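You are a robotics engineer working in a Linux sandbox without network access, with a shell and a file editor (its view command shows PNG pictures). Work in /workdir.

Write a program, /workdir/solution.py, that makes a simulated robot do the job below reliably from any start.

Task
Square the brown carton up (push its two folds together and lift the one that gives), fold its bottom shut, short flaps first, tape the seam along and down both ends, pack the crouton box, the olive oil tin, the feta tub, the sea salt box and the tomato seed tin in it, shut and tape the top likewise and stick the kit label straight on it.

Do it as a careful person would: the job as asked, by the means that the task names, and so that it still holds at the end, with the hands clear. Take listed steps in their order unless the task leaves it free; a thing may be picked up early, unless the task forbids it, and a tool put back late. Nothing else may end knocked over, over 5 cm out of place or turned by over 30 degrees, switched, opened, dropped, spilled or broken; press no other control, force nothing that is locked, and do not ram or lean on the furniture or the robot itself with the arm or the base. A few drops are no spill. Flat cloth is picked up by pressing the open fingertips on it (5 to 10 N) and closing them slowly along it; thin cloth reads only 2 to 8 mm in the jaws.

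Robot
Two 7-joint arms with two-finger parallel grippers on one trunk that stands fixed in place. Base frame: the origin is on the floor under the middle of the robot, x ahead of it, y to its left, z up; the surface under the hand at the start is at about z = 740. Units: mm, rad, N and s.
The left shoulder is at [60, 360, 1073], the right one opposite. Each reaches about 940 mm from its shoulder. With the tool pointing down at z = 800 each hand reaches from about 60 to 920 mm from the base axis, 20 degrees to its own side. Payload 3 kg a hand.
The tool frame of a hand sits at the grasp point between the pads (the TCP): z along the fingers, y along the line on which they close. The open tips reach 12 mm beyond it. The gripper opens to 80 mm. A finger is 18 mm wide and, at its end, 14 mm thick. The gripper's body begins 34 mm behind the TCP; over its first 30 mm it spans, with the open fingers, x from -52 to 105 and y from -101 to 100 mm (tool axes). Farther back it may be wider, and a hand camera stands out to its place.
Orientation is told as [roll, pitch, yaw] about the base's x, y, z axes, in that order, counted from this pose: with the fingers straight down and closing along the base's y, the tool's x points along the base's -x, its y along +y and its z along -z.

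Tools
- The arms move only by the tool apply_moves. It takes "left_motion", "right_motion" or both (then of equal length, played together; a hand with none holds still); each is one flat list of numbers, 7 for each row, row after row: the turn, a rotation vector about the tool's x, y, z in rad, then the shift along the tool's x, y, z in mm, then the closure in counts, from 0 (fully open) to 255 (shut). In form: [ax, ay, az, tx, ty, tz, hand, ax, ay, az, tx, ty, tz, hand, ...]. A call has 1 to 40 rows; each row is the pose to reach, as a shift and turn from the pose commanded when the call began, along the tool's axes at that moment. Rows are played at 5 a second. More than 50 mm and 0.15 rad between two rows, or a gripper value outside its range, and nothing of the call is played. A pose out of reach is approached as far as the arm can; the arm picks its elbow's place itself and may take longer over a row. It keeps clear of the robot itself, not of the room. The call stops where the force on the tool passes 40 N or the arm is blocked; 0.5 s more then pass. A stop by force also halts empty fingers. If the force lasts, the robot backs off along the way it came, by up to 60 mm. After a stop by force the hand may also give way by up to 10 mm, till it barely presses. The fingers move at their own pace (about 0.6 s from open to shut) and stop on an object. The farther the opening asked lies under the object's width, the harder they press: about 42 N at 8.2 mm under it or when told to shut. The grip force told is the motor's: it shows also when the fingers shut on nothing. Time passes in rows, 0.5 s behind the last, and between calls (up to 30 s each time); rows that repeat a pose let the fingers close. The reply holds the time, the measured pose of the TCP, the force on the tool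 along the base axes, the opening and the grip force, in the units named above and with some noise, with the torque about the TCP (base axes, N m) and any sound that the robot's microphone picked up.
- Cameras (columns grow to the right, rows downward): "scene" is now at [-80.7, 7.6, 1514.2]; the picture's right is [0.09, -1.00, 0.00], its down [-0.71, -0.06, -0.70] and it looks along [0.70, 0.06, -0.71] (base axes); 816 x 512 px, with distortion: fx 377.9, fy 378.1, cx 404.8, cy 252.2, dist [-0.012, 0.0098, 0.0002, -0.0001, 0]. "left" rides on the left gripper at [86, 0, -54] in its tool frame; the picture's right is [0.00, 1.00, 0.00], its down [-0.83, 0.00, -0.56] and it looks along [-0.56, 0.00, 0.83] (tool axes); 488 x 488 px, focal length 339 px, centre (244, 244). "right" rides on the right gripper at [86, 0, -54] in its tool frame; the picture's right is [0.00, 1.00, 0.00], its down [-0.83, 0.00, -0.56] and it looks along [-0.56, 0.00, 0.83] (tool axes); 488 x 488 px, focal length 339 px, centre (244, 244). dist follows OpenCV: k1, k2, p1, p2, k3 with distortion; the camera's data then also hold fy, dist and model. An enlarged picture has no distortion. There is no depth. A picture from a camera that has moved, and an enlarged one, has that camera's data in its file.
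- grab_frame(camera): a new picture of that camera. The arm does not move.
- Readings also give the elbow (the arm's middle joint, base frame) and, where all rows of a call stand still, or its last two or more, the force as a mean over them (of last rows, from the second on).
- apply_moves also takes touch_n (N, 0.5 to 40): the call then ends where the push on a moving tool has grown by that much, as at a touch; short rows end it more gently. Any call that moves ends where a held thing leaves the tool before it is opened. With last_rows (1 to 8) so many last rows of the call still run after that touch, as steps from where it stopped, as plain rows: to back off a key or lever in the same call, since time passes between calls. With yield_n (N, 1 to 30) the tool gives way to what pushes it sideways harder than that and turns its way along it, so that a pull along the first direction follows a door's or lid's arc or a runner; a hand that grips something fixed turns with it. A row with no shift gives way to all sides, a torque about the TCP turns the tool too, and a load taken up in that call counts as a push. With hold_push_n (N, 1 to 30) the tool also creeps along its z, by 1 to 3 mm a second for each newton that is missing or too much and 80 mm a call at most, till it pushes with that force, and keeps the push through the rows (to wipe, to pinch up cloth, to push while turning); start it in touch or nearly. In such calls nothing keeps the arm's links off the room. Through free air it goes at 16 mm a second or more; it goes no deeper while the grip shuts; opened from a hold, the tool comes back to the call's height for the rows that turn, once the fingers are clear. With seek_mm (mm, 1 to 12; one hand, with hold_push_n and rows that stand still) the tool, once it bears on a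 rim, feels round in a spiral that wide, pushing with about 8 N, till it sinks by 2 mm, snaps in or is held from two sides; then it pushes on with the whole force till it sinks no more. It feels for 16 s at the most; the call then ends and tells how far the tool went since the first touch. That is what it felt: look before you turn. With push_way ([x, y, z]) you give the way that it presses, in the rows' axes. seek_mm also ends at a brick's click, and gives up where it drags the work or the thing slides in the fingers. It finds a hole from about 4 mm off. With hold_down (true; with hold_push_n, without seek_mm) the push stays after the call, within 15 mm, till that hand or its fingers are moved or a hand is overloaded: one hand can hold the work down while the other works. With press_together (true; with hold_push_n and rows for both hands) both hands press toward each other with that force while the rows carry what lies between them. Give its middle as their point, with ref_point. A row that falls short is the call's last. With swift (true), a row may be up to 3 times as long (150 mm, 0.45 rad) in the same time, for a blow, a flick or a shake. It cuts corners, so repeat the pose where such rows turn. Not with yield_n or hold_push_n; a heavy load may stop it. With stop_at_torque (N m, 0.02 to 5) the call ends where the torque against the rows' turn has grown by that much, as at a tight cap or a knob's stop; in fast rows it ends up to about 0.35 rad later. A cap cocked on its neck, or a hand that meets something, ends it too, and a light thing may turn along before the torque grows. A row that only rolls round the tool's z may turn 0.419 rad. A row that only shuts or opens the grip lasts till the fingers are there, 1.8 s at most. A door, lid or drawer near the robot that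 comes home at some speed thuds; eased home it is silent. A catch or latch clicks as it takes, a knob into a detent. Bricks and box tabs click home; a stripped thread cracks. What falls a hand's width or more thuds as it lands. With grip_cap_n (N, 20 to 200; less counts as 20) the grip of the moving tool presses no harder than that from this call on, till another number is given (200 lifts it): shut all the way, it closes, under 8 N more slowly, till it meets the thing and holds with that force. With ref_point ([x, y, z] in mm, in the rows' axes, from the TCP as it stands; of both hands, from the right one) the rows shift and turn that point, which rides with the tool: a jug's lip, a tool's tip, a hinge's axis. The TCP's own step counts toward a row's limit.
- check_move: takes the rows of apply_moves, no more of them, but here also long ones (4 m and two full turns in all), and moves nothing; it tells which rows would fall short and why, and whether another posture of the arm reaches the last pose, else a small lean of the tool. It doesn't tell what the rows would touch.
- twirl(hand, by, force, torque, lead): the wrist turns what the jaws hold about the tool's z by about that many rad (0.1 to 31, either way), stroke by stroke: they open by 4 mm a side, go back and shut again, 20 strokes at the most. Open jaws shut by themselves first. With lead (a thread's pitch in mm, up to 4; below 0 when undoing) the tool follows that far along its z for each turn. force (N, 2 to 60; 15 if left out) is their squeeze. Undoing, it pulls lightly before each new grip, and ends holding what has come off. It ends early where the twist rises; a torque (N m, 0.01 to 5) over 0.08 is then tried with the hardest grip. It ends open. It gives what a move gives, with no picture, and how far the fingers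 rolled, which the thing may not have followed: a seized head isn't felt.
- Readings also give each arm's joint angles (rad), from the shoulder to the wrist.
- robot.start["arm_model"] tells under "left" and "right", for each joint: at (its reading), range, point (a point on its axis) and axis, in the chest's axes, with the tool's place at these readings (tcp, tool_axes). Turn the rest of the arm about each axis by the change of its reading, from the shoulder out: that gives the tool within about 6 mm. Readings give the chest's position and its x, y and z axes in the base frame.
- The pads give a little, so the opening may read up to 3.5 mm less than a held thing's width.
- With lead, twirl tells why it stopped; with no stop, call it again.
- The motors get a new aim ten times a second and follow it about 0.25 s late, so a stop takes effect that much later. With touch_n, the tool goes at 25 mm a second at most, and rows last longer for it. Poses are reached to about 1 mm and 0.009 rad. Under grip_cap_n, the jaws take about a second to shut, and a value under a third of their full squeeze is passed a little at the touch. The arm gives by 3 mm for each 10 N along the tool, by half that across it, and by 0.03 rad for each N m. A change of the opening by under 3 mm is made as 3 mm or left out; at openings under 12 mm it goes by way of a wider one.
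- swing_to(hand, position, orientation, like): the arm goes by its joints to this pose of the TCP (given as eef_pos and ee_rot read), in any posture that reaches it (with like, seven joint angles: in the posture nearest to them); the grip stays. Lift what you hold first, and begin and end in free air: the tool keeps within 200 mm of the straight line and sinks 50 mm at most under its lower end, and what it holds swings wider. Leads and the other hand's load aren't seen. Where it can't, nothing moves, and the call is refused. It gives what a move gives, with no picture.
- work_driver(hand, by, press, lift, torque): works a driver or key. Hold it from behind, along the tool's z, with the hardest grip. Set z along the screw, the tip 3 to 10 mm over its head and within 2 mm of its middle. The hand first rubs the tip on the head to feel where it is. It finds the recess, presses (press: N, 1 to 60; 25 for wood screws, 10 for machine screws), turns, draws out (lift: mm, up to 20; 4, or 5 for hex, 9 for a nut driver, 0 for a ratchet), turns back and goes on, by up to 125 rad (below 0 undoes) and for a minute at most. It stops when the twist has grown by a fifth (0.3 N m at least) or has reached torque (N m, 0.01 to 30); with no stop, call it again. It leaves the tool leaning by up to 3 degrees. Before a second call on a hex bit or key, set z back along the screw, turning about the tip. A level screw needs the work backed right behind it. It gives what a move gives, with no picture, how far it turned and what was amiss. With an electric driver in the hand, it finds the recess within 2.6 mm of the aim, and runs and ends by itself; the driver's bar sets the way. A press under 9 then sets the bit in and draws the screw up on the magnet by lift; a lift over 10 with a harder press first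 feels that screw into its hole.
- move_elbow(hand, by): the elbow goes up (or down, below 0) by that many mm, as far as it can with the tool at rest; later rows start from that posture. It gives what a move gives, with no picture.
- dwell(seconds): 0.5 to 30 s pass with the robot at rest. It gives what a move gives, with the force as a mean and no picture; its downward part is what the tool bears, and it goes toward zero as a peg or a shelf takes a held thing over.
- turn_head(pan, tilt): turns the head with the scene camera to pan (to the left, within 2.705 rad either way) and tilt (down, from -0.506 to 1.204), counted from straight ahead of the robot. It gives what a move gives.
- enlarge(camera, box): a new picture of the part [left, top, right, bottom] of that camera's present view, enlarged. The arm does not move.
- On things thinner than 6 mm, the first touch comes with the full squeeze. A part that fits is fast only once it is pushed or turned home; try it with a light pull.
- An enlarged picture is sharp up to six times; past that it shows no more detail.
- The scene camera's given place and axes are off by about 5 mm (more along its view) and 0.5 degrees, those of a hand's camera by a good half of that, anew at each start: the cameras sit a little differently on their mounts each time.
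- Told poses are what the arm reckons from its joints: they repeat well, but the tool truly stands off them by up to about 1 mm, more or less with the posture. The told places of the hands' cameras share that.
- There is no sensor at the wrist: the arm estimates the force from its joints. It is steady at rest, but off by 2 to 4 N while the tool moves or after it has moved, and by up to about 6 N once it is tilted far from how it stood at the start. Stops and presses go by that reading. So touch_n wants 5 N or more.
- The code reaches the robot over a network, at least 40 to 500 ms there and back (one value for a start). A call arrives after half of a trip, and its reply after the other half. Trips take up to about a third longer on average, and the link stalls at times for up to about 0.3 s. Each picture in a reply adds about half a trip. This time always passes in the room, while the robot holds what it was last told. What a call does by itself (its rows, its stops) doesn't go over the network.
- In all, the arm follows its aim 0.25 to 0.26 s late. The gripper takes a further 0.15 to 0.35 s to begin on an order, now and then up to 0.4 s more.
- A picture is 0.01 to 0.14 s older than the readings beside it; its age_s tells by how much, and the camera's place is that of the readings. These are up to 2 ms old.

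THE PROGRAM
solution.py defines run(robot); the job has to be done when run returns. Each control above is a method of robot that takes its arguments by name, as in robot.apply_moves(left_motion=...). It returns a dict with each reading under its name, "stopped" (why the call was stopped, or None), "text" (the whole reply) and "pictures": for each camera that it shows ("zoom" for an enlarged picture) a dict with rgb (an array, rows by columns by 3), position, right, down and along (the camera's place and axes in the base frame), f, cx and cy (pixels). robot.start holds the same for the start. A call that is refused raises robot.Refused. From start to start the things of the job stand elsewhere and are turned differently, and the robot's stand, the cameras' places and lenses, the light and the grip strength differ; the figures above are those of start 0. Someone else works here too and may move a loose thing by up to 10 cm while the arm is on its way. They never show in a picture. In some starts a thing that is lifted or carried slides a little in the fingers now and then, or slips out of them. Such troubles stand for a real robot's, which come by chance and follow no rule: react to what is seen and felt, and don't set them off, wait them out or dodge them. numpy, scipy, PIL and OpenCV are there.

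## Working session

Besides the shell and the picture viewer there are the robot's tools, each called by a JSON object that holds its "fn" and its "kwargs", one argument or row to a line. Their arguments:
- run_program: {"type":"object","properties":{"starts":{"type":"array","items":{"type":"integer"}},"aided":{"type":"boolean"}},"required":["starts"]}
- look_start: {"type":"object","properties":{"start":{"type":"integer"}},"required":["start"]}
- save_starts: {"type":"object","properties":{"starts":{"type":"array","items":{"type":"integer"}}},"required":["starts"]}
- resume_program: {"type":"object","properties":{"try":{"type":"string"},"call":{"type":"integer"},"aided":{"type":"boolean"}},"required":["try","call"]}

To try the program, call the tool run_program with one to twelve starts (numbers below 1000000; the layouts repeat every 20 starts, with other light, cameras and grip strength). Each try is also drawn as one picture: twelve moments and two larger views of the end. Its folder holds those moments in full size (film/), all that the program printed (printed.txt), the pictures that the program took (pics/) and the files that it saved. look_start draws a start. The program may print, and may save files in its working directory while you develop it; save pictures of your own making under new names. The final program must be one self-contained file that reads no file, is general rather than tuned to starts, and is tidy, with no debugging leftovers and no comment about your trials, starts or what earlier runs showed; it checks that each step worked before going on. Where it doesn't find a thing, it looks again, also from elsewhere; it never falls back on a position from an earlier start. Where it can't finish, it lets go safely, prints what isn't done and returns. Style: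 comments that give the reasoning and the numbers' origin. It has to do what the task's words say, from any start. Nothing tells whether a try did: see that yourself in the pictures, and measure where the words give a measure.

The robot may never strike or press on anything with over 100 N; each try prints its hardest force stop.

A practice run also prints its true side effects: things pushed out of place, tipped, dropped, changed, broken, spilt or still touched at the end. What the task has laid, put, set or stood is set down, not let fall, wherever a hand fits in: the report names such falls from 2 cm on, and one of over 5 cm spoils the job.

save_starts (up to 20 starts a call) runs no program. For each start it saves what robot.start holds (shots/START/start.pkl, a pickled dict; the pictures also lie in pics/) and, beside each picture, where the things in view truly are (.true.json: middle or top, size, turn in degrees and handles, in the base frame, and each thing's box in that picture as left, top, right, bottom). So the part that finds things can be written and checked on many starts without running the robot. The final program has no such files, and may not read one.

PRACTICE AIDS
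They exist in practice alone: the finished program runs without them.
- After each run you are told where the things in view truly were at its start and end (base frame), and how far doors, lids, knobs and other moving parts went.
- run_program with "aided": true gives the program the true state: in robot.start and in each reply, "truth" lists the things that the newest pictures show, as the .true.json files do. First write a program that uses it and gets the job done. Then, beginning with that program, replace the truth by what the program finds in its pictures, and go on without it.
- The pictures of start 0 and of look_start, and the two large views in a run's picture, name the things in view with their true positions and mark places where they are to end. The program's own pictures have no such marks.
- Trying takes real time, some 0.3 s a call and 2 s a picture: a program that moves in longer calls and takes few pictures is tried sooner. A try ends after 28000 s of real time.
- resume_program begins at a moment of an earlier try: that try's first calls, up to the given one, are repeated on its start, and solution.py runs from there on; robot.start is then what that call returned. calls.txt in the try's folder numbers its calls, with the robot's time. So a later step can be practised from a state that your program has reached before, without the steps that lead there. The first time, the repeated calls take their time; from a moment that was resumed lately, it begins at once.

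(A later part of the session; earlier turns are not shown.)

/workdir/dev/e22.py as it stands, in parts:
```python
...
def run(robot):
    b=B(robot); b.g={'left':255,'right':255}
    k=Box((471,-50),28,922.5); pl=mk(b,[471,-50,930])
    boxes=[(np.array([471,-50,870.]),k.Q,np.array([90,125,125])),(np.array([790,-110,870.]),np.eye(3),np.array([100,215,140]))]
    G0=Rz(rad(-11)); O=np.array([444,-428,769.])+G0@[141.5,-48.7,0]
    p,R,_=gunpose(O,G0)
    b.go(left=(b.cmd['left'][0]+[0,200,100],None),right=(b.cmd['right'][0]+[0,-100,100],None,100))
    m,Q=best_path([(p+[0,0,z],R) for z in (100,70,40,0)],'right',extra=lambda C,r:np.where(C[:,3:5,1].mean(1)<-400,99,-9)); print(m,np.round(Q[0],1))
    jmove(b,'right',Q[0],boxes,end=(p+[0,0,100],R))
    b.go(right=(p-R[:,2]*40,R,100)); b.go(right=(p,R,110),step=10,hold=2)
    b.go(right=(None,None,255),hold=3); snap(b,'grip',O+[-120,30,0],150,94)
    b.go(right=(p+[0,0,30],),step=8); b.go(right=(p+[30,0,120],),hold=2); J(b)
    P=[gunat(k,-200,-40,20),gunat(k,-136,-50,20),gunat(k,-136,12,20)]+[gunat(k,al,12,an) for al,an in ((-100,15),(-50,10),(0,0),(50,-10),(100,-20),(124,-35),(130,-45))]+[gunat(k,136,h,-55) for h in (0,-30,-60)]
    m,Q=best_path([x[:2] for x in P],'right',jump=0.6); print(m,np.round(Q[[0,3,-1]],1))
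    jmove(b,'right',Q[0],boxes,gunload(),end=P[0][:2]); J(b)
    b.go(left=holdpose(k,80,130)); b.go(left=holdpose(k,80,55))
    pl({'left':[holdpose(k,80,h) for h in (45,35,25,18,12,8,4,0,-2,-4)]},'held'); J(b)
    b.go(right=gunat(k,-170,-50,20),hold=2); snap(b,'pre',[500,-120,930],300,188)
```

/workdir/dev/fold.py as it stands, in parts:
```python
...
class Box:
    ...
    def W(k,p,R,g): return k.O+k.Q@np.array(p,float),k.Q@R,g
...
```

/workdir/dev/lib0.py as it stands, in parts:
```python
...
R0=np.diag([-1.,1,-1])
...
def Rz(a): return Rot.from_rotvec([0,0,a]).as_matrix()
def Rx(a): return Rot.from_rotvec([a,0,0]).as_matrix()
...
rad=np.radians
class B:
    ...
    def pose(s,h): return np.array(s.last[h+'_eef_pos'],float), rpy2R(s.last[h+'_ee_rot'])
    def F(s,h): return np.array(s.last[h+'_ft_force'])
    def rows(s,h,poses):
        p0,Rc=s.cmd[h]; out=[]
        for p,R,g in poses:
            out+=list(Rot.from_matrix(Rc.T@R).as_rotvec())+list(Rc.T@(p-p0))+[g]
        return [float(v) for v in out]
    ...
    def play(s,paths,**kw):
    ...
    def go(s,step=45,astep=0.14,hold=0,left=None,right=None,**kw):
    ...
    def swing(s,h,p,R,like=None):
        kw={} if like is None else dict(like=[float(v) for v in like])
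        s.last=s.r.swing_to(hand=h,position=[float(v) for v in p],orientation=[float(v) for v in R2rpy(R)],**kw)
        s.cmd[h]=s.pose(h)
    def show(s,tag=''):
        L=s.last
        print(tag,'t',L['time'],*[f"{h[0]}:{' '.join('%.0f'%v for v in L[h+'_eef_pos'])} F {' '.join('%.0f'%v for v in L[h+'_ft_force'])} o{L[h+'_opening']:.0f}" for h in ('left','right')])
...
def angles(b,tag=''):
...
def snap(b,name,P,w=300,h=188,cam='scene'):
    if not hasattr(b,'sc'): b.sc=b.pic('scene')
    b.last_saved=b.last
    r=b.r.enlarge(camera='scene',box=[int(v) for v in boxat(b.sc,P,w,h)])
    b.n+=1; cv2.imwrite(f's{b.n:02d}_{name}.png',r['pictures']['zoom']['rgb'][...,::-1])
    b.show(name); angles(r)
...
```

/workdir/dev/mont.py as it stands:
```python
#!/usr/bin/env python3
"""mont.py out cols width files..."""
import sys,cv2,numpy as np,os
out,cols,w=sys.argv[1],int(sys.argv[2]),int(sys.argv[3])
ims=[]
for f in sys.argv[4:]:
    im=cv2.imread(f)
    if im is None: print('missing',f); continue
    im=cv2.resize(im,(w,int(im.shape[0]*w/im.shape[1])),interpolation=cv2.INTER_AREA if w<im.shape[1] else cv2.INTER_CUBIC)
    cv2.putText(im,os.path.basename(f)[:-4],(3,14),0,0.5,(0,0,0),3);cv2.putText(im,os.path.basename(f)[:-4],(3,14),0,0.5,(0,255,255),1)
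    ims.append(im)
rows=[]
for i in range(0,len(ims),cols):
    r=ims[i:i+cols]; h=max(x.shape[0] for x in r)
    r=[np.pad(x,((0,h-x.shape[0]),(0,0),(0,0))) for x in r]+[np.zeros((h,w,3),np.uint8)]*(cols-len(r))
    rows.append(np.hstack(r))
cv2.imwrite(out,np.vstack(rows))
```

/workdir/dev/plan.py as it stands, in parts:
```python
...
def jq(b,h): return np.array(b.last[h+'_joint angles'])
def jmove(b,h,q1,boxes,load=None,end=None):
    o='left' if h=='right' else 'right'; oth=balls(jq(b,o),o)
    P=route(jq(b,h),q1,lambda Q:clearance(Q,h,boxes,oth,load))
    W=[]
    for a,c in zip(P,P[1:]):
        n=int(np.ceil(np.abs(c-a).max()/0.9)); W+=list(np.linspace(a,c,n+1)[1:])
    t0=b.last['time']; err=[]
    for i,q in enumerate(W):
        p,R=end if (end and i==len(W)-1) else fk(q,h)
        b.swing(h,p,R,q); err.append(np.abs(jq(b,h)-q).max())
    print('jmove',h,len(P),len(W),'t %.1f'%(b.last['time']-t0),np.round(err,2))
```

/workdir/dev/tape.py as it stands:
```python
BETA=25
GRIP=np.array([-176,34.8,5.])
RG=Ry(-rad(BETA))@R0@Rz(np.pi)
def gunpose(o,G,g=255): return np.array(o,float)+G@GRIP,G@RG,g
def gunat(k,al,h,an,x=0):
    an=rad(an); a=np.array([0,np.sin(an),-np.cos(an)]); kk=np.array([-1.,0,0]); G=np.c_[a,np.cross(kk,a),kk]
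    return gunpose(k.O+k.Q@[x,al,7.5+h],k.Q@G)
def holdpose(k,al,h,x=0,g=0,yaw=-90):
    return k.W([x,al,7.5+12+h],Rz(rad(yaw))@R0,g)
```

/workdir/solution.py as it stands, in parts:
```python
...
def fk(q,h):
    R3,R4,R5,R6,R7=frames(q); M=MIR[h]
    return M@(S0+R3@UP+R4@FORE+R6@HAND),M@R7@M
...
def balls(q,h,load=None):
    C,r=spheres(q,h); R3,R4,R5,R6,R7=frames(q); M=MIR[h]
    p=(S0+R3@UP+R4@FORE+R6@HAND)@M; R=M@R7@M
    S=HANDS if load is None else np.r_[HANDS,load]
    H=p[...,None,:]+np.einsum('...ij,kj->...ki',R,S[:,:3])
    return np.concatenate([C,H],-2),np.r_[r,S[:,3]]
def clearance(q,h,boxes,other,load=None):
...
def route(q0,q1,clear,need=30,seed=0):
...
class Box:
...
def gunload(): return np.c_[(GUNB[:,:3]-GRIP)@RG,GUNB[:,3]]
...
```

{"fn": "resume_program", "kwargs": {
  "try": "runs/033_start4",
  "call": 70,
  "aided": true
}}

```text
start 4: the program crashed; ended at 138 s after 12 calls; force stops 0; side effects: kit gun is still touched; picture: runs/036_start4/film.png
truly, at the start (base frame, mm): crouton box middle [308.0, 208.0, 760.0], turned 171.0 degrees; brown carton inside top [374.0, 5.0, 828.0], turned -90.0 degrees; olive oil tin middle [323.0, 390.0, 756.0], turned 52.0 degrees; feta tub middle [449.0, 220.0, 758.0], turned -157.0 degrees; sea salt box middle [461.0, 337.0, 756.0], turned -136.0 degrees; tomato seed tin middle [303.0, -574.0, 751.0], turned -4.0 degrees; kit label middle [554.0, 250.0, 815.0], turned -90.0 degrees; leaflet middle [793.0, -110.0, 873.0], turned -90.0 degrees; brown carton back top flap middle [513.0, -165.0, 752.0], turned to 0.0 degrees (shut 90.0, open 0.0); label feeder middle [580.0, 250.0, 777.0], turned -90.0 degrees; brown carton back wall middle [419.0, -165.0, 752.0], turned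 to 178.0 degrees (shut 90.0, open 0.0); brown carton front top flap middle [513.0, 5.0, 742.0], turned to 0.0 degrees (shut 90.0, open 0.0); brown carton left top flap middle [509.0, 40.0, 749.0], turned to 0.0 degrees (shut 90.0, open 0.0); brown carton left wall middle [419.0, 40.0, 749.0], turned to 2.0 degrees (shut 90.0, open 0.0); green tape gun middle [448.0, -406.0, 769.0], turned 2.0 degrees; brown carton back bottom flap middle [325.0, -165.0, 752.0], turned to 0.0 degrees (shut 90.0, open 0.0)
truly, at the end (base frame, mm): brown carton middle [395.0, -90.0, 876.0], turned -62.0 degrees; crouton box middle [307.0, 209.0, 760.0], turned 171.0 degrees; olive oil tin middle [323.0, 390.0, 756.0], turned 52.0 degrees; feta tub middle [449.0, 220.0, 758.0], turned -157.0 degrees; sea salt box middle [461.0, 337.0, 756.0], turned -136.0 degrees; tomato seed tin middle [303.0, -574.0, 751.0], turned -4.0 degrees; kit label middle [554.0, 250.0, 815.0], turned -90.0 degrees; green tape gun middle [471.0, -424.0, 890.0], turned -11.0 degrees; planter pot middle [419.0, -695.0, 769.0], turned -90.0 degrees; brown carton back bottom flap middle [523.0, -24.0, 959.0], turned to 42.8 degrees (shut 90.0, open 0.0); chive seedling middle [544.0, -708.0, 794.0], turned -90.0 degrees; brown carton left bottom flap middle [434.0, 19.0, 925.0], turned to 88.0 degrees (shut 90.0, open 0.0); brown carton right bottom flap middle [509.0, -120.0, 925.0], turned to 87.4 degrees (shut 90.0, open 0.0); label feeder middle [580.0, 250.0, 777.0], turned -90.0 degrees; brown carton back wall middle [549.0, -11.0, 876.0], turned to 90.7 degrees (shut 90.0, open 0.0); brown carton left wall middle [415.0, 57.0, 876.0], turned to 89.3 degrees (shut 90.0, open 0.0)
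truly, parts that move: brown carton back top flap turns from 90 (shut) to 0 (open) degrees: 0 at the start, 0 to 0 on the way, 0 at the end; brown carton back wall turns from 90 (shut) to 0 (open) degrees: 178 at the start, 90.7 to 178 on the way, 90.7 at the end; brown carton front top flap turns from 90 (shut) to 0 (open) degrees: 0 at the start, 0 to 0.1 on the way, 0.1 at the end; brown carton left top flap turns from 90 (shut) to 0 (open) degrees: 0 at the start, 0 to 0 on the way, 0 at the end; brown carton left wall turns from 90 (shut) to 0 (open) degrees: 2 at the start, 2 to 89.3 on the way, 89.3 at the end; brown carton back bottom flap turns from 90 (shut) to 0 (open) degrees: 0 at the start, 0 to 42.8 on the way, 42.8 at the end; brown carton front bottom flap turns from 90 (shut) to 0 (open) degrees: 52.3 at the start, 52.3 to 52.3 on the way, 52.3 at the end; brown carton right bottom flap turns from 90 (shut) to 0 (open) degrees: 87.4 at the start, 87.4 to 87.4 on the way, 87.4 at the end
0.30144886739483434 [-2.1  0.1  1.7  2.7 -2.5 -0.1 -0.9]
jmove right 2 3 t 6.4 [0.01 0.07 0.01]
grip t 134.5 l:586 230 1117 F -1 -1 0 o0 r:408 -435 774 F -1 2 1 o22
     C 395 -90 876 y-62 t90; bbf=43; bw=91; lbf=88; lw=89; rw=89
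[[0.0, 0.0, 0.2, 1.9, 0.1, 1.3, 0.4], [-1.7, -0.0, 1.3, 2.6, -2.4, -0.2, -0.9]]
0.43409006119180604 [[-1.6  1.1  1.4  2.3 -2.1  0.   1.2]
 [-1.6  1.   1.7  2.5 -2.2  0.2  1.5]
 [ 0.2  0.7  1.3  2.2 -2.1  1.7  1.3]]
Traceback (most recent call last):
  File "solution.py", line 337, in run
    jmove(b,'right',Q[0],boxes,gunload(),end=P[0][:2]); J(b)
    ~~~~~^^^^^^^^^^^^^^^^^^^^^^^^^^^^^^^^^^^^^^^^^^^^^
  File "solution.py", line 248, in jmove
    b.swing(h,p,R,q); err.append(np.abs(jq(b,h)-q).max())
    ~~~~~~~^^^^^^^^^
  File "solution.py", line 71, in swing
    s.last=s.r.swing_to(hand=h,position=[float(v) for v in p],orientation=[float(v) for v in R2rpy(R)],**kw)
           ~~~~~~~~~~~~^^^^^^^^^^^^^^^^^^^^^^^^^^^^^^^^^^^^^^^^^^^^^^^^^^^^^^^^^^^^^^^^^^^^^^^^^^^^^^^^^^^^^
Refused: it found no way there; nothing moved
```

```bash
cd /workdir; tail -13 runs/036_start4/calls.txt | cut -c1-100 | tr '\n' ';'; cat > /tmp/g4.py <<'E'
exec(open('solution.py').read())
k=Box((471,-50),28,922.5)
boxes=[(np.array([471,-50,870.]),k.Q,np.array([90,125,125])),(np.array([790,-110,870.]),np.eye(3),np.array([100,215,140]))]
q0=np.array([-1.7, -0.0, 1.3, 2.6, -2.4, -0.2, -0.9]); q1=np.array([-1.6,1.1,1.4,2.3,-2.1,0.,1.2])
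oth=balls(np.array([0.0, 0.0, 0.2, 1.9, 0.1, 1.3, 0.4]),'left')
cl=lambda Q:clearance(Q,'right',boxes,oth,gunload())
P=route(q0,q1,cl); print(np.round(P,2))
for a,c in zip(P,P[1:]):
    for q in np.linspace(a,c,7): print(np.round(fk(q,'right')[0]),np.round(cl(q[None])))
E
python /tmp/g4.py
```

```text
69 121.2 s apply_moves;70 121.3 s enlarge;71 123.1 s apply_moves;72 125.2 s swing_to;73 127.2 s swing_to;74 129.5 s swing_to;75 130.7 s apply_moves;76 132.5 s apply_moves;77 134.5 s apply_moves;78 134.5 s grab_frame;79 134.7 s enlarge;80 136.1 s apply_moves;81 137.8 s apply_moves;[[-1.7 -0.   1.3  2.6 -2.4 -0.2 -0.9]
 [-1.6  1.1  1.4  2.3 -2.1  0.   1.2]]
[ 431. -423.  895.] [73.]
[ 468. -393.  911.] [92.]
[ 502. -369.  933.] [70.]
[ 534. -350.  958.] [45.]
[ 563. -339.  986.] [31.]
[ 590. -336. 1012.] [30.]
[ 614. -340. 1034.] [13.]
```

```bash
cd /workdir; cat > dev/e23.py <<'E'
def run(robot):
    b=B(robot); b.g={'left':255,'right':255}
    q0=jq(b,'right'); q1=np.array([-1.6,1.1,1.4,2.3,-2.1,0.,1.2])
    print(q0, fk(q0,'right')[0], b.pose('right')[0])
    for f in (0.33,0.2,0.1,0.03,0.66,1.0):
        q=q0+(q1-q0)*f; p,R=fk(q,'right')
        r=robot.check_move(right_motion=b.rows('right',[(p,R,255)])); print(f,r['text'][:250])
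        try:
            b.swing('right',p,R,q); print(f,'ok',np.round(jq(b,'right')-q,2)); break
        except robot.Refused as e: print(f,e)
E
cat dev/lib0.py dev/aik_lib.py dev/plan.py dev/fold.py dev/tape.py dev/e23.py > solution.py
```

```text
(no output)
```

{"fn": "resume_program", "kwargs": {
  "try": "runs/036_start4",
  "call": 81,
  "aided": true
}}

```text
start 4: the program ran to its end; ended at 140 s after 4 calls; force stops 0; side effects: kit gun is still touched; picture: runs/037_start4/film.png
truly, at the start (base frame, mm): crouton box middle [308.0, 208.0, 760.0], turned 171.0 degrees; brown carton inside top [374.0, 5.0, 828.0], turned -90.0 degrees; olive oil tin middle [323.0, 390.0, 756.0], turned 52.0 degrees; feta tub middle [449.0, 220.0, 758.0], turned -157.0 degrees; sea salt box middle [461.0, 337.0, 756.0], turned -136.0 degrees; tomato seed tin middle [303.0, -574.0, 751.0], turned -4.0 degrees; kit label middle [554.0, 250.0, 815.0], turned -90.0 degrees; leaflet middle [793.0, -110.0, 873.0], turned -90.0 degrees; brown carton back top flap middle [513.0, -165.0, 752.0], turned to 0.0 degrees (shut 90.0, open 0.0); label feeder middle [580.0, 250.0, 777.0], turned -90.0 degrees; brown carton back wall middle [419.0, -165.0, 752.0], turned to 178.0 degrees (shut 90.0, open 0.0); brown carton front top flap middle [513.0, 5.0, 742.0], turned to 0.0 degrees (shut 90.0, open 0.0); brown carton left top flap middle [509.0, 40.0, 749.0], turned to 0.0 degrees (shut 90.0, open 0.0); brown carton left wall middle [419.0, 40.0, 749.0], turned to 2.0 degrees (shut 90.0, open 0.0); green tape gun middle [448.0, -406.0, 769.0], turned 2.0 degrees; brown carton back bottom flap middle [325.0, -165.0, 752.0], turned to 0.0 degrees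 (shut 90.0, open 0.0)
truly, at the end (base frame, mm): brown carton middle [395.0, -90.0, 876.0], turned -62.0 degrees; crouton box middle [307.0, 209.0, 760.0], turned 171.0 degrees; olive oil tin middle [323.0, 390.0, 756.0], turned 52.0 degrees; feta tub middle [449.0, 220.0, 758.0], turned -157.0 degrees; sea salt box middle [461.0, 337.0, 756.0], turned -136.0 degrees; kit label middle [554.0, 250.0, 815.0], turned -90.0 degrees; green tape gun middle [516.0, -400.0, 913.0], turned -34.0 degrees; brown carton right wall middle [529.0, -158.0, 876.0], turned to 89.3 degrees (shut 90.0, open 0.0); brown carton right top flap middle [529.0, -158.0, 787.0], turned to -0.0 degrees (shut 90.0, open 0.0); brown carton right bottom flap middle [509.0, -120.0, 925.0], turned to 87.4 degrees (shut 90.0, open 0.0); brown carton back bottom flap middle [523.0, -24.0, 959.0], turned to 42.8 degrees (shut 90.0, open 0.0); brown carton left bottom flap middle [434.0, 19.0, 925.0], turned to 88.0 degrees (shut 90.0, open 0.0); brown carton front bottom flap middle [425.0, -74.0, 954.0], turned to 52.3 degrees (shut 90.0, open 0.0); planter pot middle [419.0, -695.0, 769.0], turned -90.0 degrees; label feeder middle [580.0, 250.0, 777.0], turned -90.0 degrees; brown carton back wall middle [549.0, -11.0, 876.0], turned to 90.7 degrees (shut 90.0, open 0.0)
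truly, parts that move: brown carton back top flap turns from 90 (shut) to 0 (open) degrees: 0 at the start, 0 to 0 on the way, 0 at the end; brown carton back wall turns from 90 (shut) to 0 (open) degrees: 178 at the start, 90.7 to 178 on the way, 90.7 at the end; brown carton front top flap turns from 90 (shut) to 0 (open) degrees: 0 at the start, 0 to 0.1 on the way, 0.1 at the end; brown carton left top flap turns from 90 (shut) to 0 (open) degrees: 0 at the start, 0 to 0 on the way, 0 at the end; brown carton left wall turns from 90 (shut) to 0 (open) degrees: 2 at the start, 2 to 89.3 on the way, 89.3 at the end; brown carton back bottom flap turns from 90 (shut) to 0 (open) degrees: 0 at the start, 0 to 42.8 on the way, 42.8 at the end; brown carton front bottom flap turns from 90 (shut) to 0 (open) degrees: 52.3 at the start, 52.3 to 52.3 on the way, 52.3 at the end; brown carton right bottom flap turns from 90 (shut) to 0 (open) degrees: 87.4 at the start, 87.4 to 87.4 on the way, 87.4 at the end
[-1.688 -0.031  1.288  2.602 -2.384 -0.162 -0.923] [ 435.40253723 -434.77731011  894.74571636] [ 435.  -434.5  894.4]
0.33 every row is in reach
0.33 it found no way there; nothing moved
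0.2 every row is in reach
0.2 ok [-0.03  0.01  0.02  0.02  0.09  0.01 -0.11]
```

```bash
cd /workdir; python - <<'E'
s=open('dev/plan.py').read()
s=s[:s.index('def jmove')]+'''def jmove(b,h,q1,boxes,load=None,end=None):
    o='left' if h=='right' else 'right'; oth=balls(jq(b,o),o)
    P=np.array(route(jq(b,h),q1,lambda Q:clearance(Q,h,boxes,oth,load)))
    S=np.r_[0,np.cumsum(np.abs(np.diff(P,axis=0)).max(1))]
    at=lambda s:np.array([np.interp(s,S,P[:,j]) for j in range(7)])
    s=0; t0=b.last['time']; log=[]
    while s<S[-1]-1e-6:
        nxt=S[S>s+1e-6][0]; step=(nxt-s)/np.ceil((nxt-s)/0.9)
        for f in (1,0.6,1.4,0.3,0):
            s1=min(nxt,s+step*(f or 0.5)); q=at(s1)
            p,R=end if (end and s1>S[-1]-1e-6) else fk(q,h)
            if f==0: b.go(**{h:(p,R)}); log.append('rows'); break
            try: b.swing(h,p,R,q); log.append('%.1f:%.2f'%(s1,np.abs(jq(b,h)-q).max())); break
            except b.r.Refused as e: log.append('X%.1f'%s1)
        s=s1
    print('jmove',h,len(P),'t %.1f'%(b.last['time']-t0),*log)
'''
open('dev/plan.py','w').write(s)
s=open('dev/e22.py').read()
open('dev/tape.py','a').write(s[:s.index('def run')])
i=s.index("    G0=Rz"); j=s.index("    P=[gunat")
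open('dev/e23.py','w').write(s[s.index('def run'):i]+s[j:])
open('dev/e22.py','w').write(s[s.index('def run'):])
E
cat dev/lib0.py dev/aik_lib.py dev/plan.py dev/fold.py dev/tape.py dev/e23.py > solution.py
```

```text
(no output)
```

{"fn": "resume_program", "kwargs": {
  "try": "runs/036_start4",
  "call": 81,
  "aided": true
}}

```text
start 4: the program ran to its end; ended at 155 s after 12 calls; force stops 0; side effects: kit carton back bottom is still touched; kit carton front bottom is still touched; kit gun is still touched; picture: runs/038_start4/film.png
truly, at the start (base frame, mm): crouton box middle [308.0, 208.0, 760.0], turned 171.0 degrees; brown carton inside top [374.0, 5.0, 828.0], turned -90.0 degrees; olive oil tin middle [323.0, 390.0, 756.0], turned 52.0 degrees; feta tub middle [449.0, 220.0, 758.0], turned -157.0 degrees; sea salt box middle [461.0, 337.0, 756.0], turned -136.0 degrees; tomato seed tin middle [303.0, -574.0, 751.0], turned -4.0 degrees; kit label middle [554.0, 250.0, 815.0], turned -90.0 degrees; leaflet middle [793.0, -110.0, 873.0], turned -90.0 degrees; brown carton back top flap middle [513.0, -165.0, 752.0], turned to 0.0 degrees (shut 90.0, open 0.0); label feeder middle [580.0, 250.0, 777.0], turned -90.0 degrees; brown carton back wall middle [419.0, -165.0, 752.0], turned to 178.0 degrees (shut 90.0, open 0.0); brown carton front top flap middle [513.0, 5.0, 742.0], turned to 0.0 degrees (shut 90.0, open 0.0); brown carton left top flap middle [509.0, 40.0, 749.0], turned to 0.0 degrees (shut 90.0, open 0.0); brown carton left wall middle [419.0, 40.0, 749.0], turned to 2.0 degrees (shut 90.0, open 0.0); green tape gun middle [448.0, -406.0, 769.0], turned 2.0 degrees; brown carton back bottom flap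 middle [325.0, -165.0, 752.0], turned to 0.0 degrees (shut 90.0, open 0.0)
truly, at the end (base frame, mm): brown carton middle [395.0, -91.0, 876.0], turned -62.0 degrees; crouton box middle [307.0, 209.0, 760.0], turned 171.0 degrees; brown carton inside top [471.0, -50.0, 921.0], turned -62.0 degrees; olive oil tin middle [323.0, 390.0, 756.0], turned 52.0 degrees; feta tub middle [449.0, 220.0, 758.0], turned -157.0 degrees; sea salt box middle [461.0, 337.0, 756.0], turned -136.0 degrees; kit label middle [554.0, 250.0, 815.0], turned -90.0 degrees; brown carton left bottom flap middle [435.0, 19.0, 923.0], turned to 89.6 degrees (shut 90.0, open 0.0); green tape gun middle [597.0, -286.0, 997.0], turned 118.0 degrees; brown carton left wall middle [415.0, 57.0, 876.0], turned to 89.6 degrees (shut 90.0, open 0.0); brown carton front bottom flap middle [433.0, -71.0, 928.0], turned to 88.2 degrees (shut 90.0, open 0.0); brown carton back bottom flap middle [511.0, -31.0, 929.0], turned to 87.9 degrees (shut 90.0, open 0.0); brown carton back wall middle [549.0, -10.0, 876.0], turned to 90.4 degrees (shut 90.0, open 0.0); brown carton right bottom flap middle [509.0, -120.0, 924.0], turned to 89.6 degrees (shut 90.0, open 0.0); brown carton left top flap middle [415.0, 57.0, 787.0], turned to 0.0 degrees (shut 90.0, open 0.0); brown carton front top flap middle [395.0, -91.0, 783.0], turned to 0.3 degrees (shut 90.0, open 0.0)
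truly, parts that move: brown carton back top flap turns from 90 (shut) to 0 (open) degrees: 0 at the start, 0 to 1.1 on the way, 1.1 at the end; brown carton back wall turns from 90 (shut) to 0 (open) degrees: 178 at the start, 90.4 to 178 on the way, 90.4 at the end; brown carton front top flap turns from 90 (shut) to 0 (open) degrees: 0 at the start, 0 to 0.3 on the way, 0.3 at the end; brown carton left top flap turns from 90 (shut) to 0 (open) degrees: 0 at the start, 0 to 0 on the way, 0 at the end; brown carton left wall turns from 90 (shut) to 0 (open) degrees: 2 at the start, 2 to 89.6 on the way, 89.6 at the end; brown carton back bottom flap turns from 90 (shut) to 0 (open) degrees: 0 at the start, 0 to 87.9 on the way, 87.9 at the end; brown carton left bottom flap turns from 90 (shut) to 0 (open) degrees: 88 at the start, 88 to 89.6 on the way, 89.6 at the end; brown carton right bottom flap turns from 90 (shut) to 0 (open) degrees: 87.4 at the start, 87.4 to 89.6 on the way, 89.6 at the end
0.43409006119180604 [[-1.6  1.1  1.4  2.3 -2.1  0.   1.2]
 [-1.6  1.   1.7  2.5 -2.2  0.2  1.5]
 [ 0.2  0.7  1.3  2.2 -2.1  1.7  1.3]]
jmove right 3 t 8.6 X0.8 0.5:0.07 1.0:0.04 1.5:0.06 2.1:0.07
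[[0.0, 0.0, 0.2, 1.9, 0.1, 1.3, 0.4], [-1.6, 1.2, 1.4, 2.3, -2.1, 0.1, 1.1]]
held t 153.1 l:434 20 943 F -2 0 14 o79 r:604 -311 1044 F 1 1 -6 o22
     C 395 -91 876 y-62 t90; bbf=88; bw=90; fbf=88; lbf=90; lw=90; rbf=90
[[0.3, 0.1, 0.4, 2.4, -0.0, 0.7, -0.3], [-1.6, 1.2, 1.4, 2.3, -2.1, 0.1, 1.1]]
pre t 154.6 l:434 20 942 F -1 -0 13 o79 r:590 -284 1034 F 2 -0 -3 o22
     C 395 -91 876 y-62 t90; bbf=88; bw=90; fbf=88; lbf=90; lw=90; rbf=90
```

```bash
cd /workdir; ls runs/038_start4; python dev/mont.py /tmp/m.png 2 700 runs/038_start4/s01_held.png runs/038_start4/s02_pre.png
```

```text
calls.txt
film
film.png
pics
printed.txt
s01_held.png
s02_pre.png
solution.py
```

View /workdir/runs/038_start4/film.png

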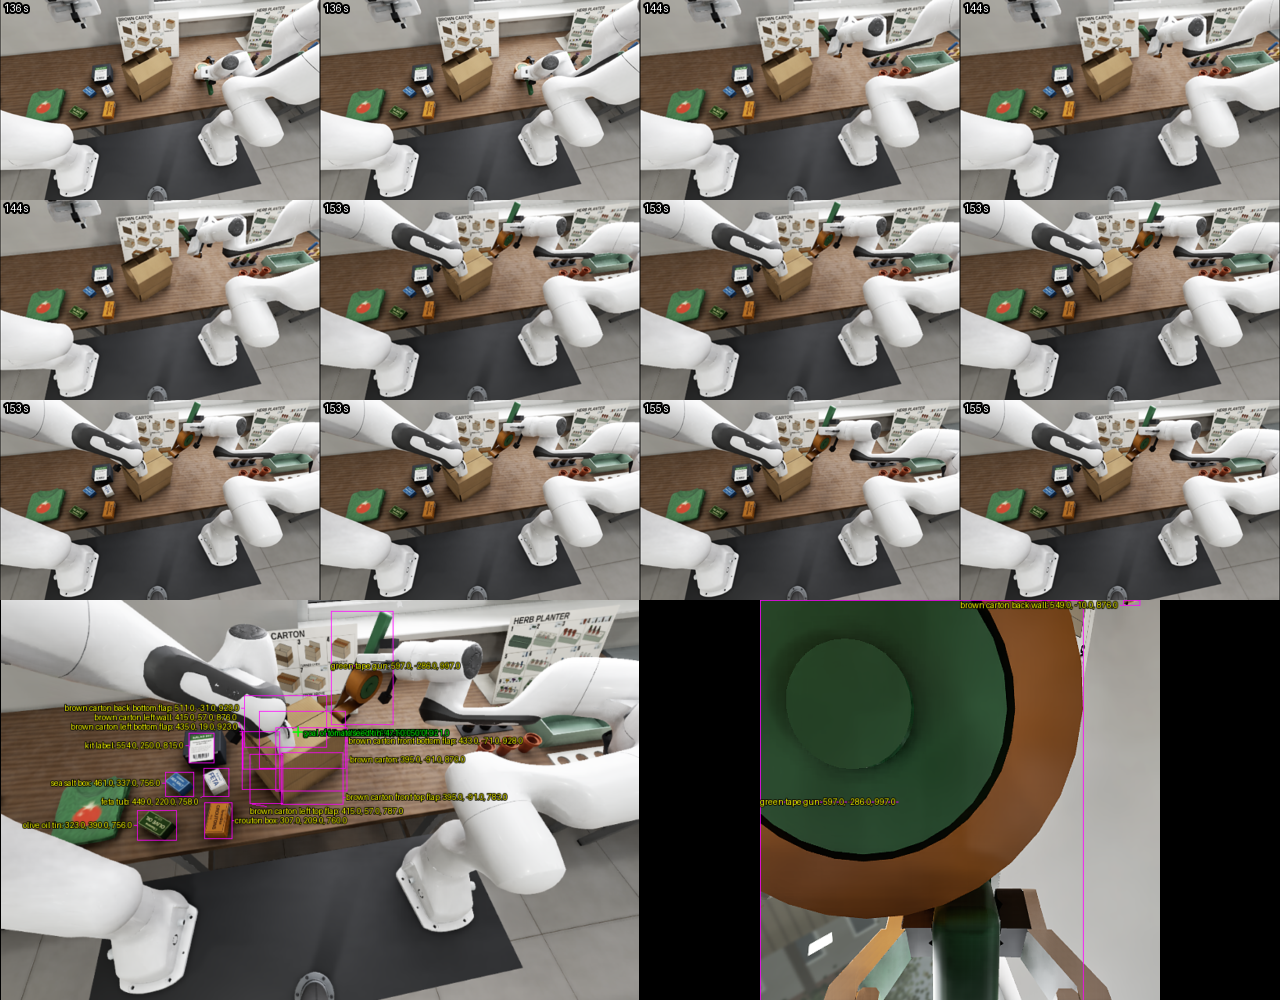

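```bash
cd /workdir; cat > dev/e24.py <<'E'
def txt(b):
    return [l[:160] for l in b.last['text'].split('\n') if not l.startswith(('left_','right_','chest','head','time','truth','left j','right j'))][:4]
def run(robot):
    b=B(robot); b.g={'left':0,'right':255}
    k=Box((471,-50),28,922.5); C=[500,-100,920]
    def pl(S,name,hold=2):
        b.play({h:P+P[-1:]*hold for h,P in S.items()}); 
        snap(b,name,C,200,125); print('   F',np.round(k.Q.T@b.F('right'),1),txt(b))
    b.go(right=gunat(k,-145,-50,20),step=10,hold=2); print(np.round(k.Q.T@b.F('right'),1))
    b.go(right=gunat(k,-122,-50,20),step=2,touch_n=6)
    p,R=b.pose('right'); o=k.Q.T@(p-(R@RG.T)@GRIP-k.O); print('touch',o,txt(b))
    a0=o[1]+0.5
    pl({'right':[gunat(k,a0,-50,20)]},'touch')
    pl({'right':[gunat(k,a0,h,20) for h in np.arange(-45,-4,5)]},'up')
    r=-123.5-a0
    pl({'right':[gunat(k,-123.5-r*np.cos(t),(10)*np.sin(t),20) for t in rad(np.arange(0,91,15))]},'corner')
    pl({'right':[gunat(k,al,9,np.interp(al,[-120,0],[20,10])) for al in np.arange(-115,-29,8)]},'mid')
E
cat dev/lib0.py dev/aik_lib.py dev/plan.py dev/fold.py dev/tape.py dev/e24.py > solution.py; tail -2 runs/038_start4/calls.txt
```

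```text
91 154.6 s apply_moves
92 154.7 s enlarge
```

{"fn": "resume_program", "kwargs": {
  "try": "runs/038_start4",
  "call": 92,
  "aided": true
}}

```text
start 4: the program ran to its end; ended at 169 s after 11 calls; force stops 0; side effects: kit carton back bottom is still touched; kit carton front bottom is still touched; kit gun is still touched; picture: runs/039_start4/film.png
truly, at the start (base frame, mm): crouton box middle [308.0, 208.0, 760.0], turned 171.0 degrees; brown carton inside top [374.0, 5.0, 828.0], turned -90.0 degrees; olive oil tin middle [323.0, 390.0, 756.0], turned 52.0 degrees; feta tub middle [449.0, 220.0, 758.0], turned -157.0 degrees; sea salt box middle [461.0, 337.0, 756.0], turned -136.0 degrees; tomato seed tin middle [303.0, -574.0, 751.0], turned -4.0 degrees; kit label middle [554.0, 250.0, 815.0], turned -90.0 degrees; leaflet middle [793.0, -110.0, 873.0], turned -90.0 degrees; brown carton back top flap middle [513.0, -165.0, 752.0], turned to 0.0 degrees (shut 90.0, open 0.0); label feeder middle [580.0, 250.0, 777.0], turned -90.0 degrees; brown carton back wall middle [419.0, -165.0, 752.0], turned to 178.0 degrees (shut 90.0, open 0.0); brown carton front top flap middle [513.0, 5.0, 742.0], turned to 0.0 degrees (shut 90.0, open 0.0); brown carton left top flap middle [509.0, 40.0, 749.0], turned to 0.0 degrees (shut 90.0, open 0.0); brown carton left wall middle [419.0, 40.0, 749.0], turned to 2.0 degrees (shut 90.0, open 0.0); green tape gun middle [448.0, -406.0, 769.0], turned 2.0 degrees; brown carton back bottom flap middle [325.0, -165.0, 752.0], turned to 0.0 degrees (shut 90.0, open 0.0)
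truly, at the end (base frame, mm): brown carton middle [393.0, -86.0, 876.0], turned -62.0 degrees; crouton box middle [307.0, 209.0, 760.0], turned 171.0 degrees; brown carton inside top [470.0, -45.0, 921.0], turned -62.0 degrees; olive oil tin middle [323.0, 390.0, 756.0], turned 52.0 degrees; feta tub middle [449.0, 220.0, 758.0], turned -157.0 degrees; sea salt box middle [461.0, 337.0, 756.0], turned -136.0 degrees; kit label middle [554.0, 250.0, 815.0], turned -90.0 degrees; brown carton left bottom flap middle [432.0, 25.0, 924.0], turned to 89.6 degrees (shut 90.0, open 0.0); green tape gun middle [526.0, -155.0, 1069.0], turned 118.0 degrees; brown carton left wall middle [412.0, 63.0, 876.0], turned to 90.1 degrees (shut 90.0, open 0.0); brown carton front bottom flap middle [431.0, -66.0, 929.0], turned to 87.5 degrees (shut 90.0, open 0.0); brown carton back bottom flap middle [508.0, -24.0, 929.0], turned to 87.2 degrees (shut 90.0, open 0.0); brown carton back wall middle [546.0, -3.0, 876.0], turned to 89.9 degrees (shut 90.0, open 0.0); brown carton right bottom flap middle [507.0, -114.0, 924.0], turned to 89.6 degrees (shut 90.0, open 0.0); brown carton left top flap middle [412.0, 63.0, 787.0], turned to 0.0 degrees (shut 90.0, open 0.0); brown carton front top flap middle [394.0, -86.0, 783.0], turned to 0.3 degrees (shut 90.0, open 0.0)
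truly, parts that move: brown carton back top flap turns from 90 (shut) to 0 (open) degrees: 0 at the start, 0 to 1.2 on the way, 1.2 at the end; brown carton back wall turns from 90 (shut) to 0 (open) degrees: 178 at the start, 89.9 to 178 on the way, 89.9 at the end; brown carton front top flap turns from 90 (shut) to 0 (open) degrees: 0 at the start, 0 to 0.3 on the way, 0.3 at the end; brown carton left top flap turns from 90 (shut) to 0 (open) degrees: 0 at the start, 0 to 0 on the way, 0 at the end; brown carton left wall turns from 90 (shut) to 0 (open) degrees: 2 at the start, 2 to 90.1 on the way, 90.1 at the end; brown carton back bottom flap turns from 90 (shut) to 0 (open) degrees: 0 at the start, 0 to 88.4 on the way, 87.2 at the end; brown carton left bottom flap turns from 90 (shut) to 0 (open) degrees: 88 at the start, 88 to 89.7 on the way, 89.6 at the end; brown carton right bottom flap turns from 90 (shut) to 0 (open) degrees: 87.4 at the start, 87.4 to 89.6 on the way, 89.6 at the end
[ 0.8 -1.1 -3.9]
STOP stopped in row 10 (right hand): the force on the tool changed by as much as was asked; the
touch [   0.54973648 -134.19390648  -44.57242832] ['heard: rip', "stopped in row 10 (right hand): the force on the tool changed by as much as was asked; the commanded pose now lies on the row's line, as far along as the tool g"]
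touch t 159.7 l:434 20 945 F -3 3 9 o80 r:574 -253 1033 F 3 -3 -3 o22
     C 395 -91 876 y-62 t90; bbf=85; bw=90; fbf=85; lbf=90; lw=90; rbf=90; rw=90
   F [ 1.4 -4.6 -2.6] []
up t 162.7 l:434 20 945 F -3 3 8 o80 r:574 -253 1078 F 2 -3 -4 o22
     C 395 -91 876 y-62 t90; bbf=85; bw=90; fbf=85; lbf=90; lw=90; rbf=90
   F [ 0.2 -3.3 -4.2] []
corner t 165.2 l:434 20 944 F -2 2 7 o80 r:570 -245 1094 F 2 -5 -2 o22
     C 395 -91 876 y-62 t90; bbf=86; bw=90; fbf=86; lbf=90; lw=90; rbf=90
   F [-0.6 -5.6 -2.2] ['heard: snap, rip']
mid t 168.6 l:434 20 943 F -0 1 5 o80 r:518 -149 1106 F 2 -2 -3 o22
     C 393 -86 876 y-62 t90; bbf=87; bw=90; fbf=88; lbf=90; lw=90; rbf=90
   F [ 1.4 -2.7 -2.9] []
```

```bash
cd /workdir; python dev/mont.py /tmp/m.png 2 700 runs/039_start4/s0*.png
```

```text
(no output)
```

View /tmp/m.png

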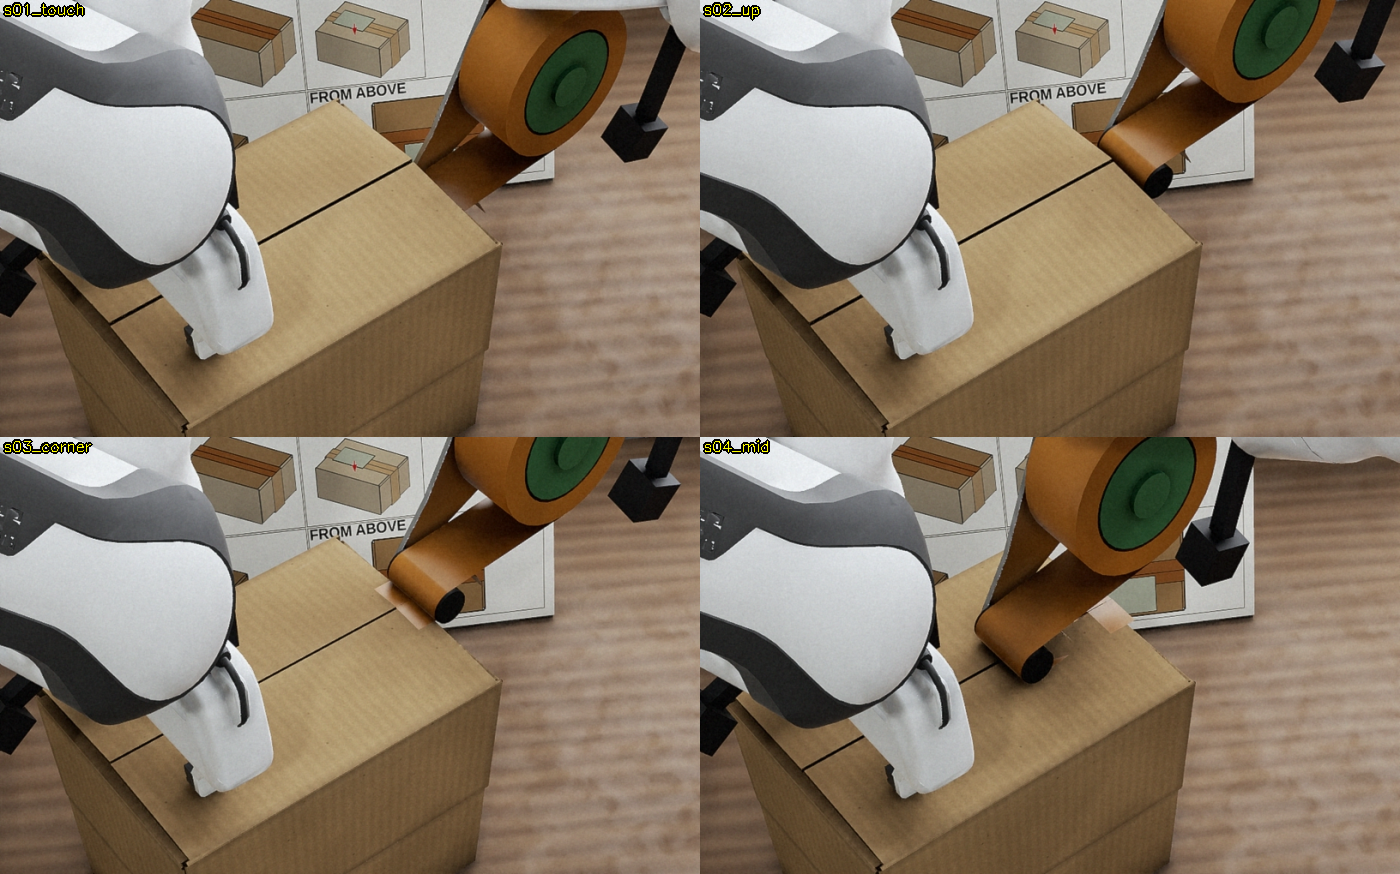

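```bash
cd /workdir; python - <<'E'
import cv2,numpy as np
a=cv2.imread('runs/039_start4/s03_corner.png'); b=cv2.imread('runs/039_start4/s04_mid.png')
c=np.hstack([cv2.resize(x[80:330,280:620],None,fx=2.2,fy=2.2,interpolation=cv2.INTER_CUBIC) for x in (a,b)]); cv2.imwrite('/tmp/m.png',c)
E
```

```text
(no output)
```

View /tmp/m.png

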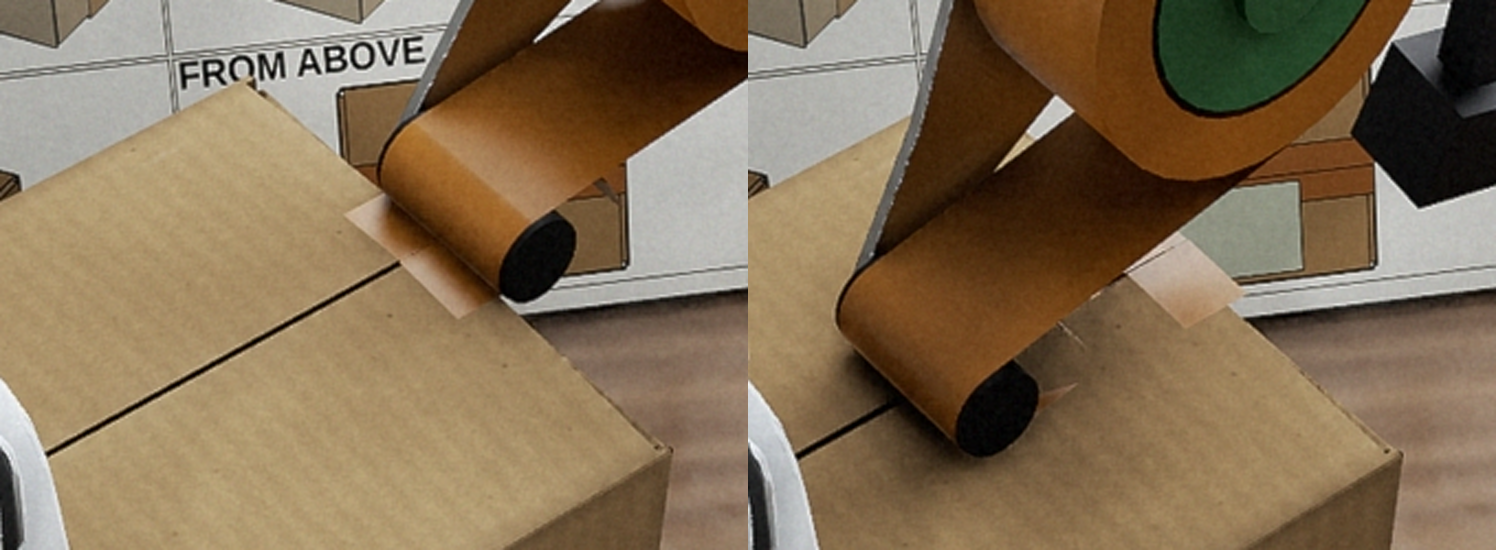

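```bash
cd /workdir; cat >> dev/tape.py <<'E'
def heard(b): return ' '.join(l[7:] for l in b.last['text'].split('\n') if l.startswith('heard'))
def roller(b,k):
    p,R=b.pose('right'); return k.Q.T@(p-(R@RG.T)@GRIP-k.O)-[0,0,7.5]
E
cat > dev/e24.py <<'E'
def run(robot):
    b=B(robot); b.g={'left':0,'right':255}
    k=Box((471,-50),28,922.5); C=[500,-100,930]
    def st(tag,P,**kw):
        b.play({'right':P+P[-1:]},**kw); print(tag,*np.round(roller(b,k)[1:]),'F',*np.round(k.Q.T@b.F('right')-F0,1)[1:],'o',b.last['right_opening'],heard(b))
    b.go(left=holdpose(k,100,-6),step=10)
    b.go(right=gunat(k,-170,40,0)); b.go(right=gunat(k,-100,30,-25),hold=2); F0=k.Q.T@b.F('right'); print(F0)
    for h in (20,16,12,9,6,3):
        st('dn%d'%h,[gunat(k,-100,h,-25)])
        if heard(b): break
    h-=2
    st('roll',[gunat(k,al,h,-25) for al in np.arange(-100,-69,5)]); snap(b,'roll',C,160,100)
    for u in (5,10,20): st('lift%d'%u,[gunat(k,-70+u,h+u,-25)])
    snap(b,'lift',C,160,100)
    st('down',[gunat(k,-45,h+u,-25) for u in (15,10,5,2,0)])
    st('roll',[gunat(k,al,h,-25) for al in np.arange(-45,-29,5)]); snap(b,'roll2',C,160,100)
    for an in range(-20,50,5):
        st('an%d'%an,[gunat(k,-30,h+2,an)])
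        if 'snap' in heard(b): break
    st('off',[gunat(k,-30,h+60,an)]); snap(b,'end',C,160,100)
E
cat dev/lib0.py dev/aik_lib.py dev/plan.py dev/fold.py dev/tape.py dev/e24.py > solution.py
```

```text
(no output)
```

{"fn": "resume_program", "kwargs": {
  "try": "runs/038_start4",
  "call": 92,
  "aided": true
}}

```text
start 4: the program ran to its end; ended at 169 s after 13 calls; force stops 0; side effects: kit carton back bottom is still touched; kit carton front bottom is still touched; kit gun is still touched; picture: runs/040_start4/film.png
truly, at the start (base frame, mm): crouton box middle [308.0, 208.0, 760.0], turned 171.0 degrees; brown carton inside top [374.0, 5.0, 828.0], turned -90.0 degrees; olive oil tin middle [323.0, 390.0, 756.0], turned 52.0 degrees; feta tub middle [449.0, 220.0, 758.0], turned -157.0 degrees; sea salt box middle [461.0, 337.0, 756.0], turned -136.0 degrees; tomato seed tin middle [303.0, -574.0, 751.0], turned -4.0 degrees; kit label middle [554.0, 250.0, 815.0], turned -90.0 degrees; leaflet middle [793.0, -110.0, 873.0], turned -90.0 degrees; brown carton back top flap middle [513.0, -165.0, 752.0], turned to 0.0 degrees (shut 90.0, open 0.0); label feeder middle [580.0, 250.0, 777.0], turned -90.0 degrees; brown carton back wall middle [419.0, -165.0, 752.0], turned to 178.0 degrees (shut 90.0, open 0.0); brown carton front top flap middle [513.0, 5.0, 742.0], turned to 0.0 degrees (shut 90.0, open 0.0); brown carton left top flap middle [509.0, 40.0, 749.0], turned to 0.0 degrees (shut 90.0, open 0.0); brown carton left wall middle [419.0, 40.0, 749.0], turned to 2.0 degrees (shut 90.0, open 0.0); green tape gun middle [448.0, -406.0, 769.0], turned 2.0 degrees; brown carton back bottom flap middle [325.0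, -165.0, 752.0], turned to 0.0 degrees (shut 90.0, open 0.0)
truly, at the end (base frame, mm): brown carton middle [386.0, -75.0, 876.0], turned -62.0 degrees; crouton box middle [307.0, 209.0, 760.0], turned 171.0 degrees; brown carton inside top [463.0, -35.0, 921.0], turned -62.0 degrees; olive oil tin middle [323.0, 390.0, 756.0], turned 52.0 degrees; feta tub middle [449.0, 220.0, 758.0], turned -157.0 degrees; sea salt box middle [461.0, 337.0, 756.0], turned -136.0 degrees; kit label middle [554.0, 250.0, 815.0], turned -90.0 degrees; brown carton left bottom flap middle [427.0, 34.0, 923.0], turned to 90.0 degrees (shut 90.0, open 0.0); green tape gun middle [501.0, -105.0, 1090.0], turned -62.0 degrees; brown carton left wall middle [407.0, 73.0, 876.0], turned to 89.5 degrees (shut 90.0, open 0.0); brown carton front bottom flap middle [424.0, -55.0, 927.0], turned to 90.3 degrees (shut 90.0, open 0.0); brown carton back bottom flap middle [502.0, -16.0, 927.0], turned to 90.3 degrees (shut 90.0, open 0.0); brown carton left top flap middle [407.0, 73.0, 787.0], turned to -0.1 degrees (shut 90.0, open 0.0); brown carton right bottom flap middle [500.0, -105.0, 923.0], turned to 90.0 degrees (shut 90.0, open 0.0); brown carton front top flap middle [386.0, -75.0, 783.0], turned to 0.1 degrees (shut 90.0, open 0.0); brown carton right wall middle [520.0, -143.0, 876.0], turned to 89.5 degrees (shut 90.0, open 0.0)
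truly, parts that move: brown carton back top flap turns from 90 (shut) to 0 (open) degrees: 0 at the start, 0 to 0 on the way, 0 at the end; brown carton back wall turns from 90 (shut) to 0 (open) degrees: 178 at the start, 90.4 to 178 on the way, 90.4 at the end; brown carton front top flap turns from 90 (shut) to 0 (open) degrees: 0 at the start, 0 to 0.3 on the way, 0.1 at the end; brown carton left top flap turns from 90 (shut) to 0 (open) degrees: 0 at the start, -0.1 to 0 on the way, -0.1 at the end; brown carton left wall turns from 90 (shut) to 0 (open) degrees: 2 at the start, 2 to 89.6 on the way, 89.5 at the end; brown carton back bottom flap turns from 90 (shut) to 0 (open) degrees: 0 at the start, 0 to 90.3 on the way, 90.3 at the end; brown carton left bottom flap turns from 90 (shut) to 0 (open) degrees: 89.7 at the start, 89.7 to 90 on the way, 90 at the end; brown carton front bottom flap turns from 90 (shut) to 0 (open) degrees: 88.7 at the start, 88.7 to 90.3 on the way, 90.3 at the end
[ 0.64476299 -2.83448067 -2.6       ]
dn20 -101.0 20.0 F 0.1 -1.3 o 22.0 
dn16 -101.0 16.0 F 2.8 0.2 o 22.0 
dn12 -99.0 13.0 F 0.7 -0.4 o 22.0 
dn9 -99.0 9.0 F 1.6 -0.4 o 22.0 
dn6 -101.0 9.0 F 2.0 5.9 o 22.0 rip
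roll -80.0 8.0 F -0.7 11.0 o 22.0 rip
roll t 166.8 l:426 36 941 F 3 -5 20 o79 r:482 -81 1111 F 2 -3 8 o22
     C 386 -75 876 y-62 t90; bbf=90; bw=90; fbf=90; lbf=90; lw=90; rbf=90
lift5 -80.0 8.0 F -0.7 10.9 o 22.0 
SHORT ['right'] [[-1.51, 0.72, 2.17, 2.64, -2.16, 0.79, 1.39]] ['right hand out of reach, approached as far as the arm can: row 1 (row 1: the arm would meet the other arm; short by 7.0 mm and 0.0 rad)']
```

```bash
cd /workdir; cat >> dev/tape.py <<'E'
def leanhold(k,al,h,lean=50,g=60):
    R=Rx(-rad(lean))@Rz(rad(-90))@R0
    sup=abs(R[2,2])*7.5+abs(R[2,0])*4.5+4.5
    return k.W([0,al,7.5+sup+h],R,g)
E
python - <<'E'
s=open('/workdir/dev/e24.py').read()
s=s.replace("b.go(left=holdpose(k,100,-6),step=10)","b.go(left=holdpose(k,80,70),step=12); b.go(left=leanhold(k,105,70)); b.play({'left':[leanhold(k,105,h) for h in (55,45,35,25,18,12,8,4,0,-3,-5,-5,-5)]}); b.show('held'); angles(b.last)")
s=s.replace("for h in (20,16,12,9,6,3):","for h in (12,10,8,6,3):").replace("h-=2","h-=0.5")
open('/workdir/dev/e24.py','w').write(s)
E
cat dev/lib0.py dev/aik_lib.py dev/plan.py dev/fold.py dev/tape.py dev/e24.py > solution.py
```

```text
(no output)
```

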